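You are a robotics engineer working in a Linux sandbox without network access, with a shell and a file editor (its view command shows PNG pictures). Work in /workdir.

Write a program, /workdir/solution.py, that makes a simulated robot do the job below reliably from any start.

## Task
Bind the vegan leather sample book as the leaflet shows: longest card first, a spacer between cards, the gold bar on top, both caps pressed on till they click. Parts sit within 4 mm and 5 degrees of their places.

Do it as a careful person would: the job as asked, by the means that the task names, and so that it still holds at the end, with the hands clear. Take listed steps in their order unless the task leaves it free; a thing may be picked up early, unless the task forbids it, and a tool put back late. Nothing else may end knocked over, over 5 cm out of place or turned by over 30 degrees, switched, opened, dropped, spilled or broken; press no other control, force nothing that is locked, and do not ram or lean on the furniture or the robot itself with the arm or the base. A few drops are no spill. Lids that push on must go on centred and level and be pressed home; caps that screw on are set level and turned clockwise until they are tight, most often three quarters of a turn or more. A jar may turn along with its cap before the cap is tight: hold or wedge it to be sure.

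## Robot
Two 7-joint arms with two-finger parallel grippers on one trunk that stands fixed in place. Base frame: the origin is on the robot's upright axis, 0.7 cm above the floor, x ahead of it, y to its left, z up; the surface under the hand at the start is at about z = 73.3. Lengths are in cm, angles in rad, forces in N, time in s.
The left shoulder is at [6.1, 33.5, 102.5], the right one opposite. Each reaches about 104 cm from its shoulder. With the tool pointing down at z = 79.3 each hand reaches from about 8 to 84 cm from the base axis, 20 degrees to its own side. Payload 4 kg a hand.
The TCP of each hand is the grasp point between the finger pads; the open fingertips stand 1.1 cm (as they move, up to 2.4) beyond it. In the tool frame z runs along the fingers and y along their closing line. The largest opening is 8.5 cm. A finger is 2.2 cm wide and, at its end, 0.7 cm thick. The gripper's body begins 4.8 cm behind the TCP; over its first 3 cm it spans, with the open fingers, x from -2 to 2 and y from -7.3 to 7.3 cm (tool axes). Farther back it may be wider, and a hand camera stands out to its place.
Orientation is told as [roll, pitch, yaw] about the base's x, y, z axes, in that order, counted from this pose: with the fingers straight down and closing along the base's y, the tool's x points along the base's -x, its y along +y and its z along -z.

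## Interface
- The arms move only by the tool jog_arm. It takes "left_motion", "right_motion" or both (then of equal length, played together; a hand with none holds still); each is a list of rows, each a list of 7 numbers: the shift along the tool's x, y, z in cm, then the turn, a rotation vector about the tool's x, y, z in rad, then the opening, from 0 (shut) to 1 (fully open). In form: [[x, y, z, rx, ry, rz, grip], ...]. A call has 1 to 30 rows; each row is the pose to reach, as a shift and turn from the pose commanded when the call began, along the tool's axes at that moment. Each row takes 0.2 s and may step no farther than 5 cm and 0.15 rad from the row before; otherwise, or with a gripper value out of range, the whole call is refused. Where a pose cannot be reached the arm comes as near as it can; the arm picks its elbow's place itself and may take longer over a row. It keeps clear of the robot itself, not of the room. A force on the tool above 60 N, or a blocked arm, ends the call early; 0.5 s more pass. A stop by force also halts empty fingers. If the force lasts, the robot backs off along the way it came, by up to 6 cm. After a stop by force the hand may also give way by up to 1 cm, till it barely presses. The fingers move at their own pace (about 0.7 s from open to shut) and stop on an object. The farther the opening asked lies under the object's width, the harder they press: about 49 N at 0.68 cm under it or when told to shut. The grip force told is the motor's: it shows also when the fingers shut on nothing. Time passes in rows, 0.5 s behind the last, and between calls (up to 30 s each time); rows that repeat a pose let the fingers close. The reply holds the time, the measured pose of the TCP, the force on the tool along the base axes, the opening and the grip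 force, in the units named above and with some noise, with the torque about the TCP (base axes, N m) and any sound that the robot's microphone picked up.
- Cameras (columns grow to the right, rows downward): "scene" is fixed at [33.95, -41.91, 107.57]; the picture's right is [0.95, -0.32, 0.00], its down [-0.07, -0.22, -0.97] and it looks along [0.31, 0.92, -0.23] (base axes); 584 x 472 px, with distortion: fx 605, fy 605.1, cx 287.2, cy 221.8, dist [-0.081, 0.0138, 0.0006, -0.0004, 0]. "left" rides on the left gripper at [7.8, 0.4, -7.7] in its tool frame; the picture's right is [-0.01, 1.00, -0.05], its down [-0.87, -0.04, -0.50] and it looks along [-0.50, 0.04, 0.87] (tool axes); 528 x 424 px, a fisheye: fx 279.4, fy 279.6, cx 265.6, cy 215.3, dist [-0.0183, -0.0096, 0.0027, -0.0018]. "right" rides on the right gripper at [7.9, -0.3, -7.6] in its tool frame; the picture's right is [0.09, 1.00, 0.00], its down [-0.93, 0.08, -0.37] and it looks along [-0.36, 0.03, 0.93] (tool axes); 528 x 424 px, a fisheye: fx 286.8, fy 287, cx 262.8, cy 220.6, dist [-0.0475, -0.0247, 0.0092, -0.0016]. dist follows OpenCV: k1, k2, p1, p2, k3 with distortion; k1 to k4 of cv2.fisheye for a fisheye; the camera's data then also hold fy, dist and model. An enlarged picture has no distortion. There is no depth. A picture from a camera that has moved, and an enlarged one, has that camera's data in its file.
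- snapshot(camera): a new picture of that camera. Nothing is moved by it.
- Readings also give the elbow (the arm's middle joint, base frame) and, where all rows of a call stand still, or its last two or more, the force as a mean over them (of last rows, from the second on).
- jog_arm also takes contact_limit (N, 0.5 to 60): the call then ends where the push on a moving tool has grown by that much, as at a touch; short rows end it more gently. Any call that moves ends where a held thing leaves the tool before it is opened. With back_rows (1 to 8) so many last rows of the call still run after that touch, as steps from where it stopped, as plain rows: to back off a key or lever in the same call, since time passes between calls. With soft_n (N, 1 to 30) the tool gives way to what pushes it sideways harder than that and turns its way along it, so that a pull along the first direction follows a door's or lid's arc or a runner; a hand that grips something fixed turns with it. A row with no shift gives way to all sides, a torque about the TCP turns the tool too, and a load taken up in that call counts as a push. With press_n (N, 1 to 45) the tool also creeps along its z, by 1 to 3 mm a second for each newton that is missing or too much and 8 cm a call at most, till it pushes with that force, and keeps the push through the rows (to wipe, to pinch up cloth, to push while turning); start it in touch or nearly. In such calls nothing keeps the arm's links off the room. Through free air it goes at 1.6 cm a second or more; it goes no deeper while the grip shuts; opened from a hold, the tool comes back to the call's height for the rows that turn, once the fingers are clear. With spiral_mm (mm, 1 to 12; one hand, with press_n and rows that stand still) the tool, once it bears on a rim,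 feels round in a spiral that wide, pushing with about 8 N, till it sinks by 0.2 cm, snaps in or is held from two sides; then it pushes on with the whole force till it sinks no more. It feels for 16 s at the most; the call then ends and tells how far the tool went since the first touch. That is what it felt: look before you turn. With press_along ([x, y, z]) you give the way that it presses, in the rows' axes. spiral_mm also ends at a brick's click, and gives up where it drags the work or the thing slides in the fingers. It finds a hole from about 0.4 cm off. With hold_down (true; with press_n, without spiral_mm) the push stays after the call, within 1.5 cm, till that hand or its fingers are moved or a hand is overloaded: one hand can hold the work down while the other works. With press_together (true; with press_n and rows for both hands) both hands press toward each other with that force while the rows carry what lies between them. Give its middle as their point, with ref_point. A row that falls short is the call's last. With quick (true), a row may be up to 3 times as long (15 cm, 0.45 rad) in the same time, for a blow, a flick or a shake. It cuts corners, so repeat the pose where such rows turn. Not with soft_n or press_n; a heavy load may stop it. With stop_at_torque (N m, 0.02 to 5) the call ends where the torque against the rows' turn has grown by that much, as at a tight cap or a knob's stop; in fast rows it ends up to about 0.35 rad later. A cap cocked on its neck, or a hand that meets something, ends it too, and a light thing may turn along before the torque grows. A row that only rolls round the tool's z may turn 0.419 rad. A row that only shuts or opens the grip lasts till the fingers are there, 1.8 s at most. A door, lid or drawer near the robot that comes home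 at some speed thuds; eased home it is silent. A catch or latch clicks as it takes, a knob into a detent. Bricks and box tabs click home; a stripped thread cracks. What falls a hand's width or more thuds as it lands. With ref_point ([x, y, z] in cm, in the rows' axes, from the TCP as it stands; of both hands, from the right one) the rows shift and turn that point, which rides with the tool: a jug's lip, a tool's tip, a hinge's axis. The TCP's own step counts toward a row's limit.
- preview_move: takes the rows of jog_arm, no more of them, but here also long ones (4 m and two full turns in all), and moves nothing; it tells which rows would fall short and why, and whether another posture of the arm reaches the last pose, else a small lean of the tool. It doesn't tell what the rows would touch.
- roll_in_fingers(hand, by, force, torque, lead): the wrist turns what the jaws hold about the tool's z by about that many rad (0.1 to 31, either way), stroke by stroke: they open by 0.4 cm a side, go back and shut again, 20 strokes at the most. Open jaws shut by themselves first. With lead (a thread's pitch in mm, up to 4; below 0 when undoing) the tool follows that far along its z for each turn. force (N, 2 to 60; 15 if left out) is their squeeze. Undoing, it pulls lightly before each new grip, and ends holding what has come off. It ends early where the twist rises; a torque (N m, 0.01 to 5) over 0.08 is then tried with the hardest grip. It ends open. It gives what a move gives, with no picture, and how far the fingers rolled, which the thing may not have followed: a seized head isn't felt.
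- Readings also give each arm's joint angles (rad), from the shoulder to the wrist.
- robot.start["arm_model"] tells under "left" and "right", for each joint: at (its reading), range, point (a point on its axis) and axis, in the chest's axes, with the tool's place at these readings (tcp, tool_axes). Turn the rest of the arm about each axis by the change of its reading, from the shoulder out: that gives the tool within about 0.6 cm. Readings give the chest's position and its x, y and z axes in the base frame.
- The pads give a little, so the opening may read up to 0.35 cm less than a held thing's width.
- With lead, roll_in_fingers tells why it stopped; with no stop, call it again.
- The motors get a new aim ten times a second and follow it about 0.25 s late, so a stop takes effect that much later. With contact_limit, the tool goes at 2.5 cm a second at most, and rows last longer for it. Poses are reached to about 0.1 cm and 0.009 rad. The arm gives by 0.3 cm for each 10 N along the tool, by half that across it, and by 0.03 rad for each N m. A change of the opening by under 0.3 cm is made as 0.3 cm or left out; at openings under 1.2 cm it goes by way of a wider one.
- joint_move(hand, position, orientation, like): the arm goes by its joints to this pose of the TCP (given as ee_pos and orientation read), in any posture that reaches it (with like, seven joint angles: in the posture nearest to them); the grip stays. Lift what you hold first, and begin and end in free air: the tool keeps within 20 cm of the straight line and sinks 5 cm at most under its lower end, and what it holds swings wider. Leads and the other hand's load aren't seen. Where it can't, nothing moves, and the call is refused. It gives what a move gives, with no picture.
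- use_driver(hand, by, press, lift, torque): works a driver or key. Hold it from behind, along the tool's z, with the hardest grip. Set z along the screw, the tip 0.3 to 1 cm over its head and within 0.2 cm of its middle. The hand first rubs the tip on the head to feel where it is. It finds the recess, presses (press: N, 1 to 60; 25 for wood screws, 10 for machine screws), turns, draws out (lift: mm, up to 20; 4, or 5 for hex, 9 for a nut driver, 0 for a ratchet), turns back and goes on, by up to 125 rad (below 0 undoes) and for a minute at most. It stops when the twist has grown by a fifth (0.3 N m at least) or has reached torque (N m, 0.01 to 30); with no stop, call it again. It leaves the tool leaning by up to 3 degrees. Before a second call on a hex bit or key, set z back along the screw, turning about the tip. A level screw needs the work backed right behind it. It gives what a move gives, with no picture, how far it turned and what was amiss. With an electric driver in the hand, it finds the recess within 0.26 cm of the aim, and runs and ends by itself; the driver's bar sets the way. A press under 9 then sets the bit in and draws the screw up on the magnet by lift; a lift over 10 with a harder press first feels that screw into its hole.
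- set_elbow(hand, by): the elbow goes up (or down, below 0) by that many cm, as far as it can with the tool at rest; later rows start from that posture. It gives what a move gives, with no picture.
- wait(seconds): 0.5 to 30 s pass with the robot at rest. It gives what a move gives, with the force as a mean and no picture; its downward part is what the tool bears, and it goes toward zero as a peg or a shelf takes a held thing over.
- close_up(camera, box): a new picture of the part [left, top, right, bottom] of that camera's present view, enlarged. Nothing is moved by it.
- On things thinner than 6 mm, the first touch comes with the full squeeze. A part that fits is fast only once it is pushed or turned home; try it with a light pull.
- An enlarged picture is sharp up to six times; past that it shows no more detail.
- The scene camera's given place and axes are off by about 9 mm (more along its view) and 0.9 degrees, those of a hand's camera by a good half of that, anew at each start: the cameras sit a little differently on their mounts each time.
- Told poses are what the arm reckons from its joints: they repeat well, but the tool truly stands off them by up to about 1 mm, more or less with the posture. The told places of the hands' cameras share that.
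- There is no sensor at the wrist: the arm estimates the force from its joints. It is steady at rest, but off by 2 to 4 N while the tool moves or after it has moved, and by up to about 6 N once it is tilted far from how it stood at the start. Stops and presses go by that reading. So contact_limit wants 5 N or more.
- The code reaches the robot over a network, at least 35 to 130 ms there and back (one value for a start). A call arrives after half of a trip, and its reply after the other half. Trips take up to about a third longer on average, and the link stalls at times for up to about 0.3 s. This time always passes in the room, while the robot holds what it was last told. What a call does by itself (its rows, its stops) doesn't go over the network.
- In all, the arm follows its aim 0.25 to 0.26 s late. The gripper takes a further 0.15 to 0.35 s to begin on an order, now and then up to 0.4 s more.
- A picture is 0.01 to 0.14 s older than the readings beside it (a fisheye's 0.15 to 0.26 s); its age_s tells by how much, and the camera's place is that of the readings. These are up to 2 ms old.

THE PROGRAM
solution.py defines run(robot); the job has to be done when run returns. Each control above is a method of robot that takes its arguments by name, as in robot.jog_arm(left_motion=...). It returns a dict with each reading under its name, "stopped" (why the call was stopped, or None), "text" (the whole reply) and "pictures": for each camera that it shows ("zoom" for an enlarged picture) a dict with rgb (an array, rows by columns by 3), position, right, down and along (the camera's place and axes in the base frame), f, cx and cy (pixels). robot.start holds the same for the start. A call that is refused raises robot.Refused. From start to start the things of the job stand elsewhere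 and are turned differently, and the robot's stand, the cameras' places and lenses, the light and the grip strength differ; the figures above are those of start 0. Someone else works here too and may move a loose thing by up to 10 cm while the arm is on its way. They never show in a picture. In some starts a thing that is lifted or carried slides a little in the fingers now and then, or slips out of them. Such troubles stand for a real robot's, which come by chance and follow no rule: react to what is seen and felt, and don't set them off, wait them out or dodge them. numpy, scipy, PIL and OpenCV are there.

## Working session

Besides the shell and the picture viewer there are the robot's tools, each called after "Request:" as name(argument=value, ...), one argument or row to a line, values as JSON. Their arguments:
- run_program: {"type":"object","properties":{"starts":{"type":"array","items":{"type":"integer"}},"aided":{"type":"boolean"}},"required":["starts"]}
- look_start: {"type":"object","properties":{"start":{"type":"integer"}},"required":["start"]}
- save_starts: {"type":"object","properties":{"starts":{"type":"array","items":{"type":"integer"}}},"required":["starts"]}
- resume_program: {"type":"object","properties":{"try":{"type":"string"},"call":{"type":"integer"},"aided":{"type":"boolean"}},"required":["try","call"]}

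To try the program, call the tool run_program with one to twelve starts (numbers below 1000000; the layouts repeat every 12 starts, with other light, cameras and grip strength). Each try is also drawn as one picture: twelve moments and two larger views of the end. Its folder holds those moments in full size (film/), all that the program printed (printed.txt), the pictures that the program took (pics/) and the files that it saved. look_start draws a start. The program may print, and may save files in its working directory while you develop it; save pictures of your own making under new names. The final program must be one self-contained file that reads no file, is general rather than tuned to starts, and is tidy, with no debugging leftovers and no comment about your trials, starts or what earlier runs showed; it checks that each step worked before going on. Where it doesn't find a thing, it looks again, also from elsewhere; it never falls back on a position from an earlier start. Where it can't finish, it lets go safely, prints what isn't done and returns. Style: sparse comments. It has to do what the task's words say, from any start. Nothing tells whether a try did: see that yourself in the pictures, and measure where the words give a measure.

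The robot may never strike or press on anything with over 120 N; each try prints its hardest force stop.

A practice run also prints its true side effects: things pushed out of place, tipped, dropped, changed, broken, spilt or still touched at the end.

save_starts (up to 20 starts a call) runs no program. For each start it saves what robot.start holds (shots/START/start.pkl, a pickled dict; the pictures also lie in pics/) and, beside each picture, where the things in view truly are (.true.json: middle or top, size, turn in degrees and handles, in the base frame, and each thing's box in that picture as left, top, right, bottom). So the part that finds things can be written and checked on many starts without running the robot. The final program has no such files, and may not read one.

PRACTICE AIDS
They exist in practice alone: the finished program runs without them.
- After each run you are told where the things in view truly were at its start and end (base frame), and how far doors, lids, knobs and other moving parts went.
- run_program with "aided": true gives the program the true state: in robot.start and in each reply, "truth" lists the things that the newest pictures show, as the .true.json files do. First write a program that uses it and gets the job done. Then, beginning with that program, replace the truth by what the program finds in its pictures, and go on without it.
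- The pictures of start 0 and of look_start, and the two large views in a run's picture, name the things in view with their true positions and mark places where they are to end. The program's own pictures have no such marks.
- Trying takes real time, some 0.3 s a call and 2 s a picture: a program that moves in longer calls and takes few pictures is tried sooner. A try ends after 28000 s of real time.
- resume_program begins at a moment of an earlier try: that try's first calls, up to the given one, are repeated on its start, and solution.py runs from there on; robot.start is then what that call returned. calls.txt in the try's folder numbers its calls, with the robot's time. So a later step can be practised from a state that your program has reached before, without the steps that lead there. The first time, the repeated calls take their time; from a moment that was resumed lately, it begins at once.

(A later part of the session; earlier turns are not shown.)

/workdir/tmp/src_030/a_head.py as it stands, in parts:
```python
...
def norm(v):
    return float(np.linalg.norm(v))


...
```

```bash
cd /workdir && cat tmp/lg.sh; cat tmp/mx.py; wc -l src/*; cat src/g_job.py
```

```text
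#!/bin/bash
# lg.sh run from to
awk -v a=$2 -v b=$3 '/^  #[0-9]/{n=substr($1,2)+0} n>=a && n<=b' /workdir/runs/$1/printed.txt | grep -v ' wait .*\]$\| wait .*far: [0-9]*$' | sed 's/q \[[^]]*\]//; s/stops so far: [0-9]*//; s/yaw //g; s/tilt //g; s/; the commanded pose.*//; s/(left hand)//; s/  */ /g' | cut -c1-${4:-170}
import sys,cv2,numpy as np,glob,re
# mx.py runno ncols size start:call[s|l] ...   (nearest picture at or before the call; s = scene, l = left)
n=int(sys.argv[2]); S=int(sys.argv[3]); fs=[]
for a in sys.argv[4:]:
    s,cs=a.split(':'); d='/workdir/runs/%s_start%s'%(sys.argv[1],s)
    files=sorted(glob.glob(d+'/pics/*zoom.png'),key=lambda f:int(f.split('/')[-1].split('_')[0]))
    calls=re.findall(r'#(\d+) pic (\w+)',open(d+'/printed.txt').read())
    if len(files)!=len(calls): print('mismatch',len(files),len(calls)); files=files[-len(calls):]
    for c in cs.split(','):
        cam=c[-1] if c[-1] in 'sl' else 'l'
        k,f=max((int(k),f) for (k,x),f in zip(calls,files) if x[0]==cam and int(k)<=int(c.rstrip('sl')))
        fs.append(('%s:%d'%(s,k),f))
M=np.zeros((S*((len(fs)+n-1)//n),S*n,3),np.uint8)
for k,(c,f) in enumerate(fs):
    i=cv2.imread(f);s=S/max(i.shape[:2]);i=cv2.resize(i,None,fx=s,fy=s,interpolation=cv2.INTER_AREA)[:S,:S]
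    y,x=k//n*S,k%n*S
    M[y:y+i.shape[0],x:x+i.shape[1]]=i
    cv2.putText(M,c,(x+5,y+16),0,0.5,(0,0,255),1)
cv2.imwrite('/workdir/tmp/a.png',M)
   59 src/a_head.py
  219 src/b_vision.py
  258 src/c_find.py
  164 src/d_hand.py
  337 src/e_bench.py
  185 src/f_grasp.py
  428 src/g_job.py
  108 src/z_debug.py
 1758 total


# ---------------------------------------------------------------- the job

class Binder:
    def __init__(self, robot):
        self.robot = robot
        self.hand = Hand(robot)
        self.bench = Bench(self.hand)
        self.held = None  # in the tool's frame
        self.lay_down_at = self.card_opening = None
        self.strays, self.tried, self.nudged = [], [], False

    def get_ready(self):
        p, R = pose_in(self.robot.start, "right")
        way = R.T @ ([24, -18, max(p[2], 106)] - p)
        shares = np.linspace(0, 1, int(norm(way) / 4) + 2)[1:]
        self.robot.jog_arm(right_motion=[[*map(float, way * share), 0, 0, 0, 1] for share in shares])
        self.hand.travel(np.array([55.0, 45, 110]), leaning(0, 0.26), splits=0)
        self.bench.get_acquainted()
        self.card_opening = WIDTH * self.bench.scale - 0.05
        self.bring_within_reach()

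    def go_up(self):
        self.hand.rise(self.bench.aloft(self.hand.p)[2])

    def clear_view(self):
        if self.hand.opening < 5:
            self.hand.set_opening(6.5)

    def draw_base(self, way):
        hand, bench = self.hand, self.bench
        R, width = leaning(bench.posts.yaw, LEAN), BASE_WIDTH * bench.scale
        p = bench.posts.at([POST_INSET - BASE_LENGTH + 2, 0, -POST_HEIGHT - 1.2]) - R @ heel(width)
        hand.travel(bench.aloft(p), R)
        hand.set_opening(FULL_OPENING)
        if hand.lower(p, 0.4) < 0.5:
            hand.set_opening(width - 0.5)
            hand.jog(p + way, step=0.3, rest=2, contact_limit=20)
            hand.set_opening(FULL_OPENING)
        about = replace(bench.posts, p=bench.posts.p + (hand.p - p) * [1, 1, 0])
        self.go_up()
        if not bench.measure_posts(about):
            bench.find_base(bench.searches(p))

    def bring_within_reach(self):
        """Slides the base nearer if it lies too far off to work at."""
        hand, bench = self.hand, self.bench
        inward = yawed(hand.arm.bearing(bench.posts.p)) @ [-1, 0, 0]
        way = next((way for way in (0, 2.5, 3.5, 4.5, 7, 10) if bench.lean_for((way - 0.7) * inward)), 0)
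        way = forced(self, way)  # DEV
        log("DRAW" if way else "draw", way)
        if way:
            self.draw_base(way * inward)
        bench.lean = bench.lean_for(-0.7 * inward) or bench.lean_for(0 * inward)
        log("lean", bench.lean)
        if not bench.lean:
            raise Trouble("the posts are out of reach")

    # Taking a part

    def hover(self, kind, rank):
        """Goes above a loose part of this kind; gives the part as seen from there, and the view."""
        hand, bench = self.hand, self.bench
        self.clear_view()
        for _ in range(6):
            wanted = [part for part in bench.parts
                      if (part.kind, part.rank) == (kind, rank) and best_grasp(bench, [part])]
            if not wanted:
                break
            surest = max(part.quality for part in wanted)
            grasp = best_grasp(bench, [part for part in wanted if part.quality > surest - 0.12])
            hand.travel(bench.aloft(grasp.p), grasp.R)
            view = hand.look(footprint(grasp.part).mean(0), 10)
            seen = bench.parts_in(view, grasp.part.p, 14)
            log("seen", *seen)
            bench.forget(grasp.part.p)
            bench.remember(seen)
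            for part in seen:
                if (part.kind, part.rank) == (kind, rank) and norm((part.p - grasp.part.p)[:2]) < 1.4:
                    bench.forget(part.p)
                    return part, view
            log("NOT THERE", grasp.part)
        raise Trouble("it was not found")

    def pinch(self):
        """Shuts just till the pads bear, so that a card stays flat."""
        hand, opening = self.hand, self.card_opening
        for _ in range(7):
            hand.set_opening(opening)
            squeeze = hand.squeeze
            hand.settle()
            squeeze = (squeeze + hand.squeeze) / 2
            if 1.6 < squeeze < 8:
                break
            opening += -0.028 if squeeze < 8 else 0.04
            hand.set_opening(opening + 0.45)
        if hand.holds() and not self.bench.bound:
            self.card_opening = opening

    def pick(self, kind, rank):
        hand, bench = self.hand, self.bench
        part, view = self.hover(kind, rank)
        grasp = best_grasp(bench, [replace(part, R=yawed(part.yaw))])
        if not grasp or not bench.lies_ready(part):
            raise Trouble("it cannot be taken as it lies")
        if norm(twist(grasp.R @ hand.R.T)) > 0.2:
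            hand.travel(bench.aloft(grasp.p), grasp.R)
        hand.asked = grasp.opening
        hand.jog(grasp.p + 2.2 * UP, grasp.R, rest=2, contact_limit=10)
        close = hand.look(grasp.part.at([-1, 0, 0]), 4.5)
        if kind == "cap":
            part = fit([close], grasp.part, RIM, grow=0.05)
        else:
            part = fit([view, close], grasp.part, outline_of(part), rise=0.5, tilt=0.02)
        log("close", part)
        if part.quality < 0.65:
            raise Trouble("it did not stay where it was seen")
        shift = yawed(0 if kind == "cap" else part.yaw - grasp.part.yaw)
        p = part.p + shift @ (grasp.p - grasp.part.p)
        log("grasp", grasp.merit, grasp.opening)
        hand.jog(p + 1.8 * UP, shift @ grasp.R)
        short = hand.lower(p, 0.3)
        if short > 0.45:
            raise Trouble("the fingers met something")
        self.lay_down_at = hand.p, hand.R
        self.take(replace(part, scale=bench.scale), grasp.width)
        self.held.p[1] = 0

    def take(self, part, width):
        hand = self.hand
        if part.kind == "card":
            self.pinch()
        else:
            hand.set_opening(0 if part.kind == "cap" else width - 0.3)
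        if not hand.holds() or abs(hand.opening - width) > 0.3:
            raise Trouble("the fingers missed it")
        self.take_as_held(part)
        self.go_up()
        self.check_grip()

    def nudge(self, part):
        """Draws a fallen part into the open with the fingertips."""
        hand, bench = self.hand, self.bench
        p, R = fingertips_on(bench, footprint(part).mean(0) + (part.kind == "cap") * CAP_RADIUS * UP)
        hand.travel(bench.aloft(p), R)
        hand.set_opening(0)
        if hand.lower(p + UP, 0.5) < 0.5 and hand.lower(p - 0.5 * UP, 0.2) < 0.9:
            p[2] = hand.p[2] + 0.15
            hand.jog(*hand.loaded(p + bench.way_out(part), R, 5), step=0.25, rest=2, contact_limit=15)
        self.go_up()

    def seek(self, kind, rank, place):
        bench = self.bench
        self.clear_view()
        for views in bench.searches(bench.book_middle() if kind == "cap" else place):
            part = bench.find_stray_cap(views) if kind == "cap" else bench.find_stray(views, kind, rank)
            if part:
                return part
        raise Trouble("it was not found")

    def needs_rescue(self, part):
        bench = self.bench
        tried_here = any(norm(part.p - old.p) < 1 for old in self.strays)
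        if "cap" in part.kind:
            return tried_here or part.kind != "cap"
        on_rest = bench.lies_ready(part) and abs(part.p[2] - bench.tray_z) < 0.8
        return bench.homes_for(part) and (tried_here or not on_rest)

    def retrieve(self, kind, rank, place):
        """Seeks a part that has gone astray, and sets it down where it can be taken properly."""
        hand, bench = self.hand, self.bench
        part = self.seek(kind, rank, place)
        log("STRAY", part); side(self, part.p, 9)
        if not self.needs_rescue(part):
            self.strays.append(part)
            bench.remember([part])
            return
        if kind == "cap":
            bench.forget(part.p)
        grasp, self.lay_down_at = (righting_grasp if kind == "cap" else rescue_grasp)(bench, part, self.tried)
        part = replace(grasp.part, kind=kind)
        self.nudged = grasp.merit < 2 and not self.nudged
        if self.nudged:
            log("NUDGE", bench.way_out(part), grasp.merit)
            self.nudge(part)
            raise Trouble("there is no room for the fingers beside it")
        log("rescue", grasp.merit, grasp.opening, np.degrees(twist(part.R.T @ grasp.R @ FINGERS_DOWN)), part.R.T @ (grasp.p - part.p))
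        self.tried.append(grasp)
        before = grasp.p + 1.5 * part.R[:, 2]
        hand.travel(bench.aloft(before), grasp.R)
        hand.set_opening(grasp.opening)
        if hand.lower(before, 0.5) > 0.5 or hand.lower(grasp.p, 0.2) > 0.7:
            raise Trouble("the fingers met something")
        self.take(part, grasp.width)
        self.tried.clear()
        self.put_back()

    # The part in the hand

    def take_as_held(self, part):
        self.held = replace(part, p=self.hand.R.T @ (part.p - self.hand.p), R=self.hand.R.T @ part.R)

    def held_now(self):
        return replace(self.held, p=self.hand.p + self.hand.R @ self.held.p, R=self.hand.R @ self.held.R)

    def check_grip(self):
        if not self.hand.holds():
            raise Trouble("it slipped out of the fingers")

    def see_held(self, view):
        due = self.held_now()
        outline, is_cap = outline_of(due), due.kind == "cap"
        leeway = {"cap": dict(grow=0.05), "bar": dict(rise=0.1, tilt=0.02)}.get(due.kind, dict(rise=0.4, tilt=0.05))
        part = fit([view], due, outline, **leeway)
        if part.quality < 0.85:
            scales, yaws = due.scale * np.array([0.96, 1, 1.04]), due.yaw + np.radians([-5, 0, 5])
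            roughs = Plan(view, due.p, width_of(due) / 2 + 1.5, 14).find(
                due.kind, RIM if is_cap else strip_outline(0), scales, yaws, 0.3, 0.4, 3)
            others = [fit([view], replace(due, p=rough.p), outline, **leeway) for rough in roughs]
            others = [other for other in others if other.quality > 0.7 or not is_cap]
            part = max([part, *others], key=lambda p: p.quality)
        log("held", due, part)
        return replace(part, R=due.R, scale=due.scale) if is_cap else part

    def axes_for(self, kind):
        """How a part of this kind is to be turned at the posts."""
        posts = self.bench.posts
        return yawed(self.hand.arm.bearing(posts.p)) if kind == "cap" else posts.R

    def tool_for(self, p):
        """The tool's pose that has the held part at p, turned for the posts."""
        R = self.axes_for(self.held.kind) @ self.held.R.T
        return p - R @ self.held.p, R

    def line_up(self, spot):
        """Sees the held part and the posts in one picture, then holds it just over this spot."""
        hand, bench = self.hand, self.bench
        back = max(((hand.lens_p - self.held.p) @ self.held.R)[0] + 3.5, 3.0)
        over = spot + (THICK[self.held.kind] + 0.3) * UP
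        for attempt in range(4):
            if attempt == 2:
                bench.find_base(bench.searches(bench.book_middle()))
            behind = bench.posts.at(spot) - (back + 2.5 * (attempt % 2)) * self.axes_for(self.held.kind)[:, 0]
            p, R = self.tool_for(behind)
            if not hand.reaches(bench.aloft(p), R):
                continue
            hand.travel(bench.aloft(p), R)
            self.check_grip()
            view = hand.look(0.58 * behind + 0.42 * bench.posts.p, norm(behind - bench.posts.p) / 2 + 2.8)
            tips = find_tips(view, bench.posts, 0.8, bench.capped)
            if tips:
                break
        else:
            raise Trouble("the posts were not seen")
        log("posts now", tips)
        bench.posts = tips
        part = self.see_held(view)
        if part.quality > 0.45:
            self.take_as_held(part)
        hand.jog(*self.tool_for(tips.at(over)))
        self.check_grip()

    def has_slid(self, view, by):
        part = self.see_held(view)
        moves = part.at(HOLES) - self.held_now().at(HOLES)
        tipped = part.kind == "card" and abs(moves[:, 2]).max() > 0.4
        return part.quality < 0.45 or abs(moves[:, :2]).max() > by or tipped

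    # Binding

    def thread(self):
        hand, bench = self.hand, self.bench
        for attempt in range(5):
            self.go_up()
            self.line_up(np.zeros(3))
            if attempt < 2 and self.has_slid(hand.look(bench.posts.p, 3.5), 0.13):
                log("AGAIN over")
                continue
            short = hand.lower(hand.aim_p - 1.15 * UP, 0.2)
            self.check_grip()
            view = hand.look(bench.posts.p, 3.5)
            if short < 0.3 and not self.has_slid(view, 0.25) and find_tips(view, bench.posts, 0.3):
                break
            log("AGAIN entry", short)
        else:
            raise Trouble("it would not go onto the posts")
        seat = bench.on_posts(self.held, bench.bound)
        floor = seat.p[2] - THICK[seat.kind] * bench.scale
        way = min(self.held_now().p[2] - seat.p[2], (hand.p + hand.R @ heel(hand.opening))[2] - floor) - 0.05
        p = hand.aim_p - way * UP
        for _ in range(2):
            if hand.lower(p, 0.4) < 0.3 or not hand.holds():
                break
            log("AGAIN lower")
            hand.jog(np.append(p[:2], hand.p[2] + 0.4), step=0.2)
        self.let_go()

    def let_go(self):
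        self.hand.set_opening(self.hand.opening + (0.9 if self.hand.opening > 3 else 0.6))
        self.held = None
        self.go_up()

    def put_back(self):
        """Empties the hand without dropping anything; tells whether it held a part."""
        hand = self.hand
        self.go_up() if self.held else self.let_go()
        if self.held and hand.holds():
            p, R = self.lay_down_at
            hand.travel(self.bench.aloft(p), R)
        if self.held and hand.holds():
            hand.lower(p, 0.5)
            self.bench.remember([replace(self.held_now(), quality=2)])
            self.let_go()
            return True
        self.held = None
        return False

    def lies_on_top(self, part):
        hand, bench = self.hand, self.bench
        due = bench.on_posts(part, bench.bound)
        for back in (0, 7):
            if back:
                bearing = hand.arm.bearing(due.p)
                hand.travel(bench.aloft(due.p + yawed(bearing) @ [-back, 3, 0]), leaning(bearing, LEAN))
            view = hand.look(due.p, 5)
            seen = fit([view], due, outline_of(due), rise=0.1, tilt=0.02)
            kind = bench.kind_by(view.colour(due, np.linspace(-0.7, 0.7, 8), np.linspace(-2.5, 2.5, 24)))
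            log("placed", due, seen, kind)
            if kind == part.kind and seen.quality > 0.45 and norm((seen.p - due.p)[:2]) < 0.4:
                return True
            log("AGAIN top")
        return False

    def add(self, kind, rank):
        self.pick(kind, rank)
        part = self.held
        if kind == "cap":
            return self.press_on(HOLES[self.bench.capped])
        try:
            self.thread()
        except Trouble:
            if self.hand.holds() or norm((self.held_now().p - self.bench.posts.p)[:2]) > 1:
                raise
            self.let_go()
        if not self.lies_on_top(part):
            raise Trouble("it does not lie on the stack")
        self.bench.bound.append(part)

    def press_till_click(self, forces):
        for force in forces:
            if not self.hand.clicked:
                self.hand.press(force)
                self.hand.settle()

    def press_with_fingertips(self, hole):
        hand, bench = self.hand, self.bench
        R = self.axes_for("cap") @ leaning(0, LEAN)
        bar = bench.on_posts(bench.bound[-1], bench.bound[:-1])
        p = bar.at(hole + [-0.1, 0, THICK["cap"] + CAP_DOME + 0.25]) - R @ heel(0)
        hand.jog(p + UP, R)
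        hand.set_opening(0)
        hand.lower(p, 0.3)
        hand.lower(p - 0.7 * UP, 0.15)
        self.press_till_click((28, 38, 48))
        hand.jog(p + UP)

    def press_on(self, hole):
        hand, bench = self.hand, self.bench
        for aside in (0, 0, 0.12, -0.12, 0):
            self.line_up(hole + [0, aside, 0])
            hand.clicked = False
            entered = hand.lower(hand.aim_p - 0.8 * UP, 0.1) < 0.2
            seated = entered and hand.lower(hand.aim_p - 0.7 * UP, 0.15) > 0.12
            if seated or hand.clicked:
                break
            log("AGAIN cap", entered)
            self.go_up()
        else:
            raise Trouble("it would not go onto its post")
        self.press_till_click((18, 27, 36, 44))
        log("clicked", hand.clicked)
        self.let_go()
        if not hand.clicked:
            self.press_with_fingertips(hole)
        if not hand.clicked:
            raise Trouble("it did not click")
        bench.capped += 1
        self.go_up()
        side(self, bench.posts.p, 4)

    def keep_trying(self, kind, rank):
        lost_at = None
        for left in reversed(range(10)):
            try:
                if lost_at is not None:
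                    self.retrieve(kind, rank, lost_at)
                return self.add(kind, rank)
            except Trouble as trouble:
                log("TROUBLE", trouble)
                lost_at = None if self.put_back() and kind != "cap" else self.hand.p
                if not left:
                    raise
                self.bring_within_reach()

    def steps_left(self):
        return ORDER[len(self.bench.bound):] + [("cap", -1)] * (2 - self.bench.capped)

    def bind(self):
        for kind, rank in self.steps_left():
            log("=====", kind, len(self.bench.bound) // 2)
            self.keep_trying(kind, rank)

    def withdraw(self):
        hand = self.hand
        hand.jog(hand.p + yawed(hand.arm.bearing(hand.p)) @ [-20, 0, 12])


def run(robot):
    binder = Binder(robot)
    try:
        binder.get_ready()
        binder.bind()
        print("The book is bound and both caps have clicked.")
    except (Trouble, robot.Refused) as trouble:
        left = [f"card {rank + 1}" if kind == "card" else kind for kind, rank in binder.steps_left()]
        print(f"Stopped at the {left[0]}: {trouble}. Not done: {', '.join(left)}.")
    binder.withdraw()
```

```bash
cd /workdir && cat src/a_head.py src/d_hand.py src/e_bench.py
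```

```text
"""Binds the vegan leather sample book with the left hand and its camera.

The hand leans forward, so that it reaches the posts and its camera looks down on the work.
A part's frame has x toward the bound end of the book, y along the pair of holes and z up.
"""
import re
from dataclasses import dataclass, replace
from itertools import chain, islice, product

import cv2
import numpy as np
from scipy import fft
from scipy.optimize import least_squares
from scipy.spatial import cKDTree
from scipy.spatial.transform import Rotation

# Proportions of the kit in cm; their common scale is measured.
WIDTH, STRIP, PITCH, HOLE = 5.6, 2.0, 3.4, 0.32
THICK = {"card": 0.25, "spacer": 0.3, "bar": 0.7, "cap": 1.2}
LEATHER, LEATHER_START, LABEL = 0.25, -1.2, (0.2, 1.08, 2.03)
LENGTHS = 15.2 - 1.3 * np.arange(8)
BASE_LENGTH, BASE_WIDTH, BASE_HEIGHT, POST_INSET = 16.6, 7.2, 1.8, 1.8
POST_HEIGHT, POST_TIP = 5.6, 0.15
CAP_RADIUS, CAP_BORE, CAP_DOME, CAP_GROOVE = 0.75, 0.31, 0.3, 0.15
ORDER = [step for rank in range(8) for step in (("card", rank), ("spacer" if rank < 7 else "bar", -1))]

TABLE_ABOUT, TRAY_HEIGHT, TRAY_BOARD = 73.8, 2.0, 0.4
FULL_OPENING, FINGER, LEAN = 8.5, 0.75, np.radians(30)
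ALOFT = 3.6  # the TCP's height over the posts when the hand travels
SHOULDER_STIFFNESS = 55000  # N cm for each rad
UP = np.array([0.0, 0.0, 1.0])
FINGERS_DOWN = np.diag([-1.0, 1.0, -1.0])


class Trouble(Exception):
    """A step did not work."""


def turn(vector):
    return Rotation.from_rotvec(vector).as_matrix()


def yawed(angle):
    return turn(UP * angle)


def wrap(angle):
    return (angle + np.pi) % (2 * np.pi) - np.pi


def norm(v):
    return float(np.linalg.norm(v))


def finger_reach(opening):
    """How far the fingertips stand beyond the TCP at this opening."""
    return np.sqrt(5.75 ** 2 - (opening / 2 - 0.56) ** 2) - 3.3




# ---------------------------------------------------------------- the hand

def leaning(heading, lean):
    """The tool's axes with the fingers and the camera pointing toward this heading."""
    return yawed(heading) @ turn([0, -lean, 0]) @ yawed(np.pi) @ FINGERS_DOWN


def twist(R):
    return Rotation.from_matrix(R).as_rotvec()


def pose_in(reply, side):
    R = Rotation.from_euler("xyz", reply[side + "_orientation"]).as_matrix() @ FINGERS_DOWN
    return np.array(reply[side + "_ee_pos"], float), R


class Arm:
    """The left arm's chain of joints."""

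    def __init__(self, start):
        self.model = {k: np.array(v, float) for k, v in start["arm_model"]["left"].items()}
        self.chest_p, self.chest_R = np.array(start["chest position"]), np.array(start["chest axes"]).T
        self.shoulder = self.chest_p + self.chest_R @ self.model["point"][1]

    def pose(self, angles):
        m = self.model
        turns = Rotation.from_rotvec(m["axis"] * (angles - m["at"])[:, None]).as_matrix()
        p, R = m["tcp"], m["tool_axes"].T
        for point, T in zip(m["point"][::-1], turns[::-1]):
            p, R = point + T @ (p - point), T @ R
        return self.chest_p + self.chest_R @ p, self.chest_R @ R

    def bearing(self, p):
        out = p - self.shoulder
        return float(np.arctan2(out[1], out[0]))

    def solve(self, p, R):
        """Joint angles with the elbow up and the wrist unwound, or None if out of reach."""
        bearing, heading = self.bearing(p), np.arctan2(R[0, 1], -R[1, 1])
        low, high = self.model["range"].T + [[0.08], [-0.08]]
        seed = np.clip([-bearing, 0.7, 0, 1.5, 0, 0.5, wrap(bearing - heading)], low + 0.01, high - 0.01)

        def misses(angles):
            q, S = self.pose(angles)
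            return np.concatenate([q - p, 30 * twist(S @ R.T), [0.1 * angles[2], 0.07 * angles[4]]])

        result = least_squares(misses, seed, bounds=(low, high), max_nfev=60)
        return result.x if norm(result.fun[:6]) < 0.1 else None


class Hand:
    def __init__(self, robot):
        self.robot, self.arm = robot, Arm(robot.start)
        self.mount = np.zeros(6)
        self.asked, self.clicked = FULL_OPENING, False
        self.read(robot.start)
        self.aim_p, self.aim_R = self.p, self.R
        self.settled = True
        self.lens = robot.start["pictures"]["left"]
        self.lens_p = self.R.T @ (self.lens["position"] - self.p)
        self.lens_R = self.R.T @ np.column_stack([self.lens[k] for k in ("right", "down", "along")])

    def read(self, reply):
        self.p, self.R = pose_in(reply, "left")
        self.opening, self.squeeze = reply["left_grip_width"], reply["left_gripper_force"]
        self.angles = np.array(reply["left_joint angles"])
        self.stopped = reply.get("stopped")
        self.clicked |= bool(re.search(r"heard:.*(snap|click)", reply.get("text", "")))

    def arrived(self, reply, p, R):
        """Rows count from the commanded pose, which after a stop is the measured one."""
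        self.read(reply)
        self.settled = False
        self.aim_p, self.aim_R = (self.p, self.R) if self.stopped else (p, R)

    def way_to(self, p, R):
        return np.concatenate([self.aim_R.T @ (p - self.aim_p), twist(self.aim_R.T @ R)])

    def play(self, ways, p, R, **options):
        rows = [[*map(float, way), self.asked / FULL_OPENING] for way in ways]
        self.arrived(self.robot.jog_arm(left_motion=rows, **options), p, R)

    def jog(self, p, R=None, step=2.0, rest=0, **options):
        """A straight move; tells whether it ran to its end."""
        R = self.aim_R if R is None else R
        way = self.way_to(p, R)
        count = int(np.clip(np.ceil(max(norm(way[:3]) / step, norm(way[3:]) / 0.1)), 1, 30 - rest))
        self.play([way * min(k / count, 1) for k in range(1, count + rest + 1)], p, R, **options)
        return not self.stopped

    def lower(self, p, step):
        """Goes down gently; tells how far short of p the hand was held up."""
        self.jog(p, step=step, contact_limit=7)
        return self.p[2] - p[2]

    def rise(self, z):
        for _ in range(3):
            if self.p[2] > z - 0.4:
                return
            self.jog(np.append(self.p[:2], z), step=1.2)
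            if self.p[2] < z - 0.4:
                self.aim_p = self.p

    def loaded(self, p, R, force):
        """The aim that pushes straight down at this pose: the arm gives way about its shoulder."""
        lever = p - self.arm.shoulder
        bend = turn(np.cross(UP, lever) * force / SHOULDER_STIFFNESS)
        return self.arm.shoulder + bend @ lever, bend @ R

    def press(self, force):
        """A short push on what the hand touches."""
        p, R = np.append(self.aim_p[:2], self.p[2] - 0.1), self.aim_R
        ways = [self.way_to(*self.loaded(p, R, force * share)) for share in (0.3, 0.6, 1, 1, 0.6, 0.2, 0)]
        self.play(ways, p, R)

    def set_opening(self, opening):
        self.asked = float(np.clip(opening, 0, FULL_OPENING))
        self.jog(self.aim_p, rest=2)

    def travel(self, p, R, splits=3):
        """A move by the joints, in hops short enough to stay near the straight line."""
        goal = self.arm.solve(p, R)
        if goal is None:
            raise Trouble("a pose is out of reach")
        shares = np.linspace(0, 1, 7)[:, None]
        path = np.array([self.arm.pose(self.angles + t * (goal - self.angles))[0] for t in shares])
        stray = path - (path[0] + shares * (path[-1] - path[0]))
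        halfway = (self.p + p) / 2, turn(twist(R @ self.R.T) / 2) @ self.R
        if splits and (stray[:, 2].min() < -0.6 or abs(stray).max() > 2) and self.reaches(*halfway):
            return self.travel(*halfway, splits - 1) and self.travel(p, R, splits - 1)
        orientation = Rotation.from_matrix(R @ FINGERS_DOWN).as_euler("xyz")
        try:
            reply = self.robot.joint_move(hand="left", position=p.tolist(),
                                          orientation=orientation.tolist(), like=goal.tolist())
        except self.robot.Refused:
            return self.jog(p, R)
        self.arrived(reply, p, R)
        return not self.stopped

    def holds(self):
        return self.squeeze > 0.8 and self.opening > 0.8

    def reaches(self, p, R):
        return self.arm.solve(p, R) is not None

    def settle(self):
        if not self.settled:
            self.read(self.robot.wait(seconds=0.5))
            self.settled = True

    def look(self, middle, half):
        """An enlarged picture of a level disc."""
        self.settle()
        ring = middle + circle(0, half)[:, :3]
        q = (((ring - self.p) @ self.R - self.lens_p) @ self.lens_R - self.mount[3:]) @ turn(self.mount[:3])
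        off = np.hypot(q[:, :1], q[:, 1:2]) + 1e-9
        uv = [self.lens["cx"], self.lens["cy"]] + self.lens["f"] * np.arctan2(off, q[:, 2:]) * q[:, :2] / off
        size = np.array(self.lens["rgb"].shape[1::-1])
        low = np.clip(uv.min(0), 0, size - 40)
        high = np.clip(uv.max(0), low + 40, size)
        reply = self.robot.close_up(camera="left", box=[int(v) for v in (*low, *high)])
        return View(reply["pictures"]["zoom"], self.p, self.R, self.opening, self.mount)


# ---------------------------------------------------------------- the bench

TABLE_GRID = np.stack(np.meshgrid(np.arange(25, 105, 0.35), np.arange(-5, 95, 0.35), [0.0]), -1)[:, :, 0]


class Bench:
    """What is known of the things on the table, and the looks that tell it."""

    def __init__(self, hand):
        self.hand = hand
        self.scale, self.table_z, self.tray_z = 1.0, TABLE_ABOUT, TABLE_ABOUT + TRAY_HEIGHT
        self.white = self.table_hue = self.posts = None
        self.parts, self.bound, self.capped = [], [], 0
        self.rested, self.bare = [], np.zeros(TABLE_GRID.shape[:2], bool)
        self.lean = LEAN

    def aloft(self, p):
        return np.append(p[:2], self.posts.p[2] + ALOFT + (0.9 if self.capped else 0))

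    def book_middle(self):
        return self.posts.at([POST_INSET - BASE_LENGTH / 2, 0, -POST_HEIGHT / 2])

    def can_get_down_to(self, p, R):
        return self.hand.reaches(p, R) and self.hand.reaches(self.aloft(p), R)

    def lean_for(self, shift):
        """A lean at which the hand could work at the posts if they were shifted so, or None."""
        if len(self.bound) == len(ORDER):
            return LEAN
        spots = [self.aloft(self.posts.at([-back, 0, 0])) + shift for back in (0.5, 10)]
        return next((lean for lean in (LEAN, LEAN * 2 / 3)
                     if all(self.hand.reaches(p, leaning(self.posts.yaw, lean)) for p in spots)), None)

    def on_posts(self, part, below):
        """The part as it lies on the posts, on top of those below."""
        height = sum(THICK[p.kind] for p in [*below, part])
        return replace(part, p=self.posts.at([0, 0, height - POST_HEIGHT]), R=self.posts.R)

    def obstacles(self):
        """Points on the posts, the base and what is bound so far."""
        base = lattice(POST_INSET - BASE_LENGTH, POST_INSET, BASE_WIDTH / 2) - POST_HEIGHT * UP
        shafts = [HOLES - down * UP for down in np.arange(-0.7 * bool(self.capped), POST_HEIGHT, 0.5)]
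        book = [footprint(self.on_posts(part, self.bound[:k])) for k, part in enumerate(self.bound)]
        return np.vstack([self.posts.at(np.vstack([base, base - UP, *shafts])), *book])

    def surfaces(self):
        return np.vstack([self.obstacles(), *map(footprint, self.parts)])

    def trays(self):
        """Points on the parts' rests, and on whatever else has never looked like bare table."""
        return np.vstack([TABLE_GRID[~self.bare] + (self.table_z + TRAY_BOARD) * UP, *map(rest_under, self.rested)])

    def note_bare_table(self, views):
        for view in views:
            colours, clear = view.pixels(view.project(TABLE_GRID + self.table_z * UP))
            self.bare |= clear & (np.linalg.norm(hue(colours) - self.table_hue, axis=2) < 0.16)

    def homes_for(self, part):
        """The part as it could lie on the cards' empty rests."""
        taken = cKDTree(self.surfaces()[:, :2])
        homes = []
        for card in (p for p in self.rested if p.kind == "card" and length_of(p) >= length_of(part)):
            p = card.at([(length_of(part) - length_of(card)) / 2, 0, THICK[part.kind] - THICK["card"]])
            homes.append(replace(part, p=p, R=yawed(card.yaw)))
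        homes = [home for home in homes if taken.query(footprint(home)[:, :2])[0].min() > 1]
        return sorted(homes, key=lambda home: norm(home.p - part.p))

    def overviews(self):
        """Pictures of the whole table, each time from other places."""
        for ahead, left in ((0, 0), (-6, 8), (4, -8)):
            views = []
            for y in (20, 45, 70)[::1 if self.hand.p[1] < 45 else -1]:
                p, R = np.array([60 + ahead, y + left, self.table_z + 33]), leaning(0, 0.26)
                if self.hand.reaches(p, R):
                    self.hand.travel(p, R)
                    views += [self.hand.look(np.array([x, y, self.tray_z]), 19) for x in (54, 77)]
            yield views

    def look_from(self, p, place, half):
        """Yields a picture of the place if the hand can get to p."""
        for lean in LEAN * np.array([1, 0.65, 0.3, 1.5]):
            R = leaning(self.hand.arm.bearing(place), lean)
            if self.hand.reaches(p, R):
                self.hand.travel(p, R)
                yield self.hand.look(place, half)
                return

    def views_of(self, place, aside, half):
        """Pictures of a place from both sides, from higher up the wider they are."""
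        facing = yawed(self.hand.arm.bearing(place))
        spots = [self.aloft(place) + facing @ [-7, side, max(half - 12, 0)] for side in (-aside, aside)]
        return [view for p in spots for view in self.look_from(p, place, half)]

    def searches(self, place):
        """Pictures about a place, then of the whole table."""
        yield self.views_of(np.append(place[:2], self.tray_z), 9, 19)
        yield from self.overviews()

    def side_views(self, place, half):
        for back, side in ((6, -4), (6, 4), (12, 0)):
            p = place + yawed(self.hand.arm.bearing(place)) @ [-back, side, ALOFT]
            yield from self.look_from(self.aloft(p) if self.posts else p, place, half)

    def strips_in(self, view):
        return find_strips(view, view.middle(self.tray_z), 20, np.linspace(0.84, 1.2, 6))

    def spacers_among(self, view, strips):
        return [s for s in strips if s.quality > 0.85 and self.is_dark(face_colour(view, s))]

    def learn_colours(self, views):
        """Takes white from the cards' tabs; gives the thickest cluster of spacers, with its view."""
        seen = [(view, self.strips_in(view)) for view in views]
        tabs = [face_colour(view, s) for view, strips in seen for s in strips if as_card(view, s)]
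        if len(tabs) < 3:
            return None, []
        self.white = np.median(sorted(tabs, key=lambda c: -c[2])[:7], axis=0)
        self.table_hue = commonest_hue(np.vstack([view.image[view.clear > 0][::15] for view in views[::2]]))
        clusters = [(view, self.spacers_among(view, [t for t in strips if norm(t.p - s.p) < 12.5]))
                    for view, strips in seen for s in strips]
        return max(clusters, key=lambda c: len(c[1]))

    def get_acquainted(self):
        """Looks over the table, then at the spacers from all sides to calibrate the camera."""
        hand = self.hand
        for views in self.overviews():
            first, cluster = self.learn_colours(views)
            if len(cluster) > 2:
                break
        else:
            raise Trouble("the parts were not found")
        middle = np.mean([s.p for s in cluster], axis=0)
        around, sightings = [first], [cluster]
        for heading, lean, height in ((0, 0.1, 14), (1.3, 0.78, 11), (0, 0.5, 9), (-1.3, 0.78, 11), (-1.9, 0.18, 14)):
            R = leaning(heading, lean)
            p = middle + height * UP - 5 * R[:, 2] * [1, 1, 0]
            if hand.reaches(p, R):
                hand.travel(p, R)
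                around.append(hand.look(middle, 11))
                sightings.append(self.spacers_among(around[-1], self.strips_in(around[-1])))
        hand.mount, self.scale, places = calibrate(around, sightings, hand.mount, self.scale)
        log("cal", hand.mount, self.scale, [len(s) for s in sightings], len(places))
        if len(places) < 3:
            raise Trouble("the camera could not be calibrated")
        self.tray_z = float(np.median(places, axis=0)[2])
        self.table_z = self.tray_z - TRAY_HEIGHT * self.scale
        for view in views:
            view.set_mount(hand.mount)
        self.find_base(chain([views], self.overviews()))
        self.take_stock(views)

    def is_dark(self, colour):
        return colour.mean() < 0.56 * self.white.mean()

    def is_gold(self, colour):
        colour = colour / self.white
        return colour[2] / colour[:2].mean() < 0.55 + 0.28 * colour.mean()

    def kind_by(self, colour):
        return "bar" if self.is_gold(colour) else "spacer" if self.is_dark(colour) else "card"

    def known_as(self, strip):
        """A strip that glare hides is taken for the part that was seen lying just so."""
        return [replace(way, kind=part.kind, rank=part.rank)
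                for part in self.parts for way in (strip, strip.reversed())
                if norm((part.p - way.p)[:2]) < 1 and abs(wrap(part.yaw - way.yaw)) < 0.1]

    def true_to_scale(self, view, part):
        """The part moved along the line of sight till it has the kit's scale."""
        return replace(part, p=view.p + (part.p - view.p) * self.scale / part.scale, scale=self.scale)

    def table_about(self, view, cap):
        return share_of(colours_along(view, cap, RIM, 0.7), self.table_hue)

    def is_on_paper(self, view, part):
        around = colours_along(view, part, RIM, 4)
        light = around[around.mean(1) > 0.6 * self.white.mean()]
        return share_of(light, hue(self.white), 0.1) * len(light) > 0.3 * len(around)

    def is_loose(self, view, part):
        """Whether it lies about, and is neither on the posts nor drawn on the leaflet."""
        if "cap" in part.kind:
            bound = any(norm(view.slid_to(part.p, tip[2]) - tip) < 1.2 for tip in self.posts.at(HOLES))
        else:
            bound = norm((part.p - self.posts.p)[:2]) < 0.6
        return not bound and not self.is_on_paper(view, part) and part.p[2] > self.table_z - 0.8

    def parts_in(self, view, middle, half):
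        heights = np.linspace(self.table_z + 0.3, max(self.tray_z, middle[2]), 4)
        sizes = (view.p[2] - middle[2]) / (view.p[2] - heights)
        parts = []
        for strip in find_strips(view, middle, half, self.scale * np.unique(np.round(sizes / 0.03) * 0.03)):
            colour = face_colour(view, strip)
            strip = self.true_to_scale(view, strip)
            card = None if self.is_dark(colour * 1.3) else as_card(view, strip)
            if card:
                parts.append(self.true_to_scale(view, card))
            elif strip.quality > 0.85 and self.kind_by(colour) != "card":
                parts.append(replace(strip, kind=self.kind_by(colour)))
            else:
                parts += self.known_as(strip)
        middle = view.slid_to(middle, self.table_z + THICK["cap"] * self.scale)
        parts += [cap for cap in find_caps(view, middle, half, self.scale, self.white)
                  if cap.kind == "cap" and self.table_about(view, cap) > 0.4]
        return [part for part in parts if self.is_loose(view, part)]

    def forget(self, place):
        self.parts = [part for part in self.parts if norm((part.p - place)[:2]) > 1.4]

    def remember(self, seen):
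        for part in seen:
            self.forget(part.p)
        self.parts += best_apart(seen, 1.4)

    def take_stock(self, views):
        seen = [(view, part) for view in views for part in self.parts_in(view, view.middle(self.tray_z), 24)]
        self.remember([part for _, part in seen])
        self.note_bare_table(views)
        if not self.rested:
            level = self.tray_z - THICK["spacer"]
            self.rested = best_apart([replace(part, p=view.slid_to(part.p, level + THICK[part.kind]))
                                      for view, part in seen if part.kind != "cap"], 1.4)
        for p in self.parts: log("stock", p)

    def find_base(self, searches):
        z = self.table_z + BASE_HEIGHT * self.scale
        for views in searches:
            boards = [board for view in views for board in
                      find_boards(view, view.middle(z), 26, self.scale, self.white, self.table_hue)]
            log("boards", *boards)
            for board in best_apart(boards, 2)[:2]:
                if board.quality < 0.6 * max(b.quality for b in boards):
                    break
                ahead = self.posts.R[:, 0] if self.posts else [1, 0, 0]
                for way in sorted((board, board.reversed()), key=lambda b: -b.R[:, 0] @ ahead):
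                    if self.measure_posts(replace(way, p=way.at([BASE_LENGTH / 2 - POST_INSET, 0, POST_HEIGHT]))):
                        return
        raise Trouble("the base was not found")

    def measure_posts(self, about):
        """Sights the posts' tips from two sides."""
        sightings = ((view, find_tips(view, about, 1.3, self.capped)) for view in self.side_views(about.p, 3.5))
        sightings = list(islice(((view, tips) for view, tips in sightings if tips), 2))
        if len(sightings) < 2:
            return False
        views, sighted = zip(*sightings)
        rays = [tips.p - view.p for view, tips in zip(views, sighted)]
        shares = np.linalg.lstsq(np.column_stack([rays[0], -rays[1]]), views[1].p - views[0].p, rcond=None)[0]
        tips = replace(sighted[0], p=views[0].p + shares[0] * rays[0])
        tips = fit(views, tips, free_tips(self.capped), rise=0.5, spin=1 - self.capped, reaches=FINE)
        log("posts", about, tips, tips.p[2] - (BASE_HEIGHT + POST_HEIGHT) * self.scale)
        if tips.quality < 0.5 or abs(tips.p[2] - about.p[2]) > 0.8:
            return False
        self.posts = tips
        self.table_z = tips.p[2] - (BASE_HEIGHT + POST_HEIGHT) * self.scale
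        return True

    def find_stray(self, views, kind, rank):
        """A part that is in none of the known places, measured from two sides."""
        def may_be(view, guess):
            colour = view.colour(guess, np.linspace(-0.5, 0.5, 5), np.linspace(-1, 1, 9))
            known = any(norm(view.slid_to(part.p, guess.p[2]) - guess.p) < 0.6 for part in self.parts)
            return self.kind_by(colour) == kind and not known and not self.is_on_paper(view, guess)

        like = Part(kind, UP, np.eye(3), self.scale, rank=rank)
        guesses = [guess for view in views for guess in find_fallen([view], like, view.middle(self.tray_z), 20, may_be)
                   if self.table_z - 2.5 < guess.p[2] < self.posts.p[2] + 3]
        for guess in best_apart(guesses, 2)[:2]:
            pair = self.views_of(footprint(guess).mean(0), 5, length_of(guess) / 2 + 4)
            self.note_bare_table(views + pair)
            for part in find_fallen(pair, like, guess.p, 6, may_be) if len(pair) == 2 else []:
                if part.p[2] > self.table_z - 0.5 and part.quality > 0.78:
                    roll = np.arctan2(part.R[2, 0], part.R[2, 2])
                    unsure = kind != "card" and abs(roll) < 0.22
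                    return replace(part, R=part.R @ turn([0, roll * unsure, 0]))
        return None

    def ground_under(self, p):
        points = self.around(p)
        return points[np.linalg.norm((points - p)[:, :2], axis=1) < 0.3, 2].max(initial=self.table_z)

    def find_stray_cap(self, views):
        """The middle of a loose cap, wherever and whichever way up it lies, as seen from straight above."""
        def roundish(view, middle, half):
            for cap in find_caps(view, middle, half, self.scale, self.white, 0.5):
                z = self.ground_under(cap.p) + radius
                borne = self.table_about(view, cap) > 0.3 or kit.query(cap.p[:2])[0] < 4
                if borne and abs(z - cap.p[2]) < 0.9 and self.is_loose(view, cap):
                    yield replace(cap, p=view.slid_to(cap.p, z))

        radius = CAP_RADIUS * self.scale
        kit = cKDTree(np.vstack([self.obstacles(), *map(rest_under, self.rested)])[:, :2])
        self.note_bare_table(views)
        guesses = []
        for view, z in product(views, np.arange(self.table_z + radius, self.posts.p[2] + 1, 1.5)):
            for cap in roundish(view, view.middle(z), 22):
                cap.quality += 0.2 * self.table_about(view, cap) - 0.012 * norm(cap.p - self.book_middle())
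                guesses.append(cap)
        log("guesses", *best_apart(guesses, 1.5)[:6])
        for guess in best_apart(guesses, 1.5)[:5]:
            above = self.aloft(guess.p) + yawed(self.hand.arm.bearing(guess.p)) @ [-3, 0, 0]
            for view in self.look_from(above, guess.p, 6):
                for cap in islice(roundish(view, guess.p, 3), 1):
                    cap = as_toppled(view, cap) or as_standing(view, cap) or as_upturned(view, cap)
                    if cap:
                        return cap
        return None

    def open_spots(self):
        """Places on the bare table near the trays, the roomiest first."""
        spots = TABLE_GRID[::6, ::6].reshape(-1, 3) + self.table_z * UP
        room = cKDTree(np.vstack([self.surfaces(), self.trays()])[:, :2]).query(spots[:, :2])[0]
        off = np.linalg.norm(spots - self.posts.at([-BASE_LENGTH, 0, 0]), axis=1)
        return spots[np.argsort(0.08 * off - np.minimum(room, 4))[:25]]

    def lies_ready(self, part):
        """Whether it lies level, with no other part and not the base close under it."""
        under = self.surfaces()
        gaps = cKDTree(under[under[:, 2] > part.p[2] - 1.2, :2].reshape(-1, 2)).query(footprint(part)[:, :2])[0]
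        return part.R[2, 2] > np.cos(0.06) and gaps.min() > 0.3

    def around(self, spot):
        points = np.vstack([self.surfaces(), self.trays()])
        return points[np.argsort(np.linalg.norm(points - spot, axis=1))[:12000]]

    def way_out(self, part):
        """A level shift that takes a fallen part away from what stands up beside it."""
        points = footprint(part)
        others = self.around(points.mean(0))
        higher = others[others[:, 2] > points[:, 2].min() - THICK[part.kind] + 0.2]
        beside = cKDTree(np.vstack([higher, self.posts.p])[:, :2])

        def room(shift):
            return sum(np.minimum(beside.query((points + t * shift)[:, :2])[0], 1.8).mean() for t in (0.3, 0.6, 1))

        return max((2 * yawed(a)[:, 0] for a in np.radians(np.arange(0, 360, 15))), key=room)
```

```bash
cd /workdir && tmp/lg.sh 031_start126 505 560 200
```

```text
 #505 pic left 109
placed <bar [78.41 43.53 80.06] 15.5 0.0 0.0 s0.964 q0.87> <bar [78.47 43.53 79.95] 15.2 -0.1 0.4 s0.964 q0.66> bar
===== cap 8
 #506 joint_move [69.98, 33.12, 84.45] F [1.3, -1.4, 1.0] w 6.32 0.1 
 #508 pic left 110
seen <cap [70.55 33.54 74.86] -1.4 0.0 0.0 s0.964 q0.95>
 #509 jog_arm [69.96, 33.24, 78.73] F [-0.7, -1.8, 1.0] w 2.39 0.0 
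 #511 pic left 111
close <cap [70.53 33.55 74.86] 30.2 0.0 -0.0 s0.968 q1.00>
grasp 5.600 2.446
 #512 jog_arm [69.97, 33.21, 78.32] F [0.9, 0.2, 1.4] w 2.39 0.1 
 #513 jog_arm [69.97, 33.19, 76.5] F [0.0, -1.2, 1.7] w 2.39 0.1 
 #514 jog_arm [69.97, 33.19, 76.58] F [0.7, -0.2, 1.9] w 1.43 26.1 
 #515 jog_arm [70.0, 33.23, 84.47] F [1.4, -1.4, -0.4] w 1.43 25.7 
 #516 joint_move [70.91, 37.13, 84.44] F [-0.2, -0.3, 0.8] w 1.43 25.2 
 #517 joint_move [71.88, 40.98, 84.38] F [-0.4, 0.1, 0.4] w 1.43 26.0 
 #519 pic left 112
tips <posts [78.48 43.55 80.83] 15.5 0.0 0.0 s0.964 q0.97>
posts now <posts [78.47 43.55 80.83] 15.4 0.0 -0.0 s0.964 q1.00>
held <cap [72.53 41.06 82.75] 7.8 -0.2 -0.2 s0.964 q1.00> <cap [72.64 40.95 82.75] 12.5 -0.2 -0.2 s0.965 q0.47>
 #520 jog_arm [78.18, 42.01, 83.97] F [-1.0, -0.4, 1.5] w 1.43 26.2 
 #521 jog_arm [78.2, 42.0, 83.73] F [-1.2, -1.2, 7.4] w 1.43 26.0 
AGAIN cap False
 #522 jog_arm [78.21, 41.96, 84.46] F [-0.1, -0.4, 1.0] w 1.43 26.0 
 #523 joint_move [71.87, 41.11, 84.47] F [0.8, 0.4, 1.3] w 1.43 25.8 
 #525 pic left 113
tips <posts [78.42 43.58 80.83] 15.4 0.0 0.0 s0.964 q0.96>
posts now <posts [78.43 43.57 80.83] 15.4 0.0 -0.0 s0.964 q1.00>
held <cap [72.65 41.08 82.75] 7.9 0.1 0.1 s0.964 q0.47> <cap [72.73 40.9 82.75] 6.7 0.1 0.1 s0.963 q0.39>
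 #526 jog_arm [78.07, 41.99, 84.0] F [1.2, -0.9, -0.1] w 1.43 26.5 
 #527 jog_arm [78.19, 42.0, 83.74] F [0.4, -1.0, 6.2] w 1.43 26.0 
AGAIN cap False
 #528 jog_arm [78.19, 42.0, 84.45] F [0.7, 0.7, 0.6] w 1.43 26.0 
 #529 joint_move [71.83, 41.2, 84.47] F [0.4, 0.4, -1.1] w 1.43 25.7 
 #531 pic left 114
tips <posts [78.46 43.59 80.83] 15.4 0.0 0.0 s0.964 q0.97>
posts now <posts [78.46 43.59 80.83] 15.5 0.0 -0.0 s0.964 q1.00>
held <cap [72.59 41.19 82.71] 7.9 0.1 0.1 s0.964 q0.47> <cap [72.6 41.27 82.71] 8.3 0.1 0.1 s0.964 q0.48>
 #532 jog_arm [78.12, 42.09, 84.04] F [-2.1, 1.2, 1.8] w 1.43 25.9 
 #533 jog_arm [78.18, 42.07, 83.75] F [-1.0, 0.9, 6.4] w 1.43 26.3 
AGAIN cap False
 #534 jog_arm [78.19, 42.05, 84.47] F [-0.4, -1.5, 0.6] w 1.43 25.6 
 #535 joint_move [71.96, 41.03, 84.54] F [1.2, -0.1, 1.3] w 1.43 25.7 
 #537 pic left 115
tips <posts [78.46 43.56 80.83] 15.5 0.0 0.0 s0.964 q0.96>
posts now <posts [78.46 43.55 80.83] 15.4 0.0 -0.0 s0.964 q1.00>
held <cap [72.69 41. 82.7 ] 7.9 0.1 0.1 s0.964 q0.48> <cap [72.58 40.95 82.7 ] 39.4 0.1 0.1 s0.967 q0.28>
 #538 jog_arm [78.15, 41.81, 84.04] F [0.0, -1.0, 1.2] w 1.43 26.0 
 #539 jog_arm [78.24, 41.88, 83.3] F [0.0, 1.3, 1.0] w 1.43 25.6 
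 #540 jog_arm [78.27, 41.87, 83.11] F [-2.4, -0.9, 7.0] w 1.43 25.6 
 #541 jog_arm [78.17, 41.84, 82.98] F [0.3, 0.7, -0.5] w 1.43 26.0 heard: snap
clicked True
 #543 jog_arm [78.17, 41.78, 83.0] F [1.9, -0.2, 1.0] w 2.03 0.1 
 #544 jog_arm [78.18, 41.79, 84.42] F [-0.7, 0.0, 1.6] w 2.03 0.1 
 #545 jog_arm [78.17, 41.79, 85.33] F [-0.8, 0.5, 1.0] w 2.03 0.1 
 #546 pic scene 116
===== cap 8
 #547 jog_arm [78.18, 41.8, 85.33] F [-0.8, 0.6, 1.1] w 6.47 0.1 
 #548 joint_move [77.69, 43.96, 85.3] F [0.1, 0.2, 1.1] w 6.47 0.0 
 #549 joint_move [77.17, 46.19, 85.31] F [-1.9, -0.7, 1.0] w 6.47 0.0 
 #550 joint_move [76.21, 50.47, 85.37] F [-0.2, 1.2, 2.2] w 6.47 0.0 
 #552 pic left 116
seen <cap [76.46 49.92 74.86] -0.0 -0.0 0.0 s0.964 q0.94>
 #553 jog_arm [76.16, 50.51, 78.76] F [-0.4, 2.5, 1.0] w 2.47 0.1 
 #555 pic left 117
close <cap [76.46 49.94 74.86] -64.7 -0.0 -0.0 s0.966 q1.00>
grasp 5.600 2.446
 #556 jog_arm [76.19, 50.52, 78.34] F [-1.3, 0.2, 1.4] w 2.47 0.0 
 #557 jog_arm [76.18, 50.45, 76.53] F [-0.1, 0.5, 0.7] w 2.47 0.2 
 #558 jog_arm [76.18, 50.46, 76.57] F [0.0, 0.5, 1.0] w 1.43 26.4 
 #559 jog_arm [76.19, 50.44, 85.38] F [-0.4, 0.0, -0.6] w 1.43 25.5 
 #560 joint_move [73.63, 47.28, 85.39] F [-1.2, -0.2, 0.5] w 1.43 26.3 
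```

```bash
cd /workdir && python3 tmp/mx.py 031 3 500 126:519,537,563 && grep -h '^held <cap' runs/031_start*/printed.txt runs/02[4-9]_start*/printed.txt | python3 -c "
import sys,re,numpy as np
L=[]
for l in sys.stdin:
    v=re.findall(r'\[([^\]]*)\]',l); q=re.findall(r'q([\d.]+)',l)
    a,b=[np.array(x.split(),float) for x in v]
    L.append((float(q[1]),np.linalg.norm((a-b)[:2])))
L=np.array(L)
for lo,hi in((0,.45),(.45,.6),(.6,.7),(.7,.85),(.85,1.1)):
    m=(L[:,0]>=lo)&(L[:,0]<hi); print(lo,hi,m.sum(),np.round(np.sort(L[m,1])[-15:],2), np.median(L[m,1]) if m.any() else '')
"
```

```text
0 0.45 2 [0.12 0.2 ] 0.15890380788593259
0.45 0.6 4 [0.08 0.16 0.55 1.39] 0.35072862720964293
0.6 0.7 1 [0.07] 0.07280109889280827
0.7 0.85 8 [0.   0.01 0.01 0.02 0.03 0.05 0.08 0.1 ] 0.02414213562372866
0.85 1.1 49 [0.04 0.04 0.04 0.04 0.04 0.04 0.05 0.05 0.05 0.06 0.06 0.06 0.07 0.07
 0.07] 0.03162277660168649
```

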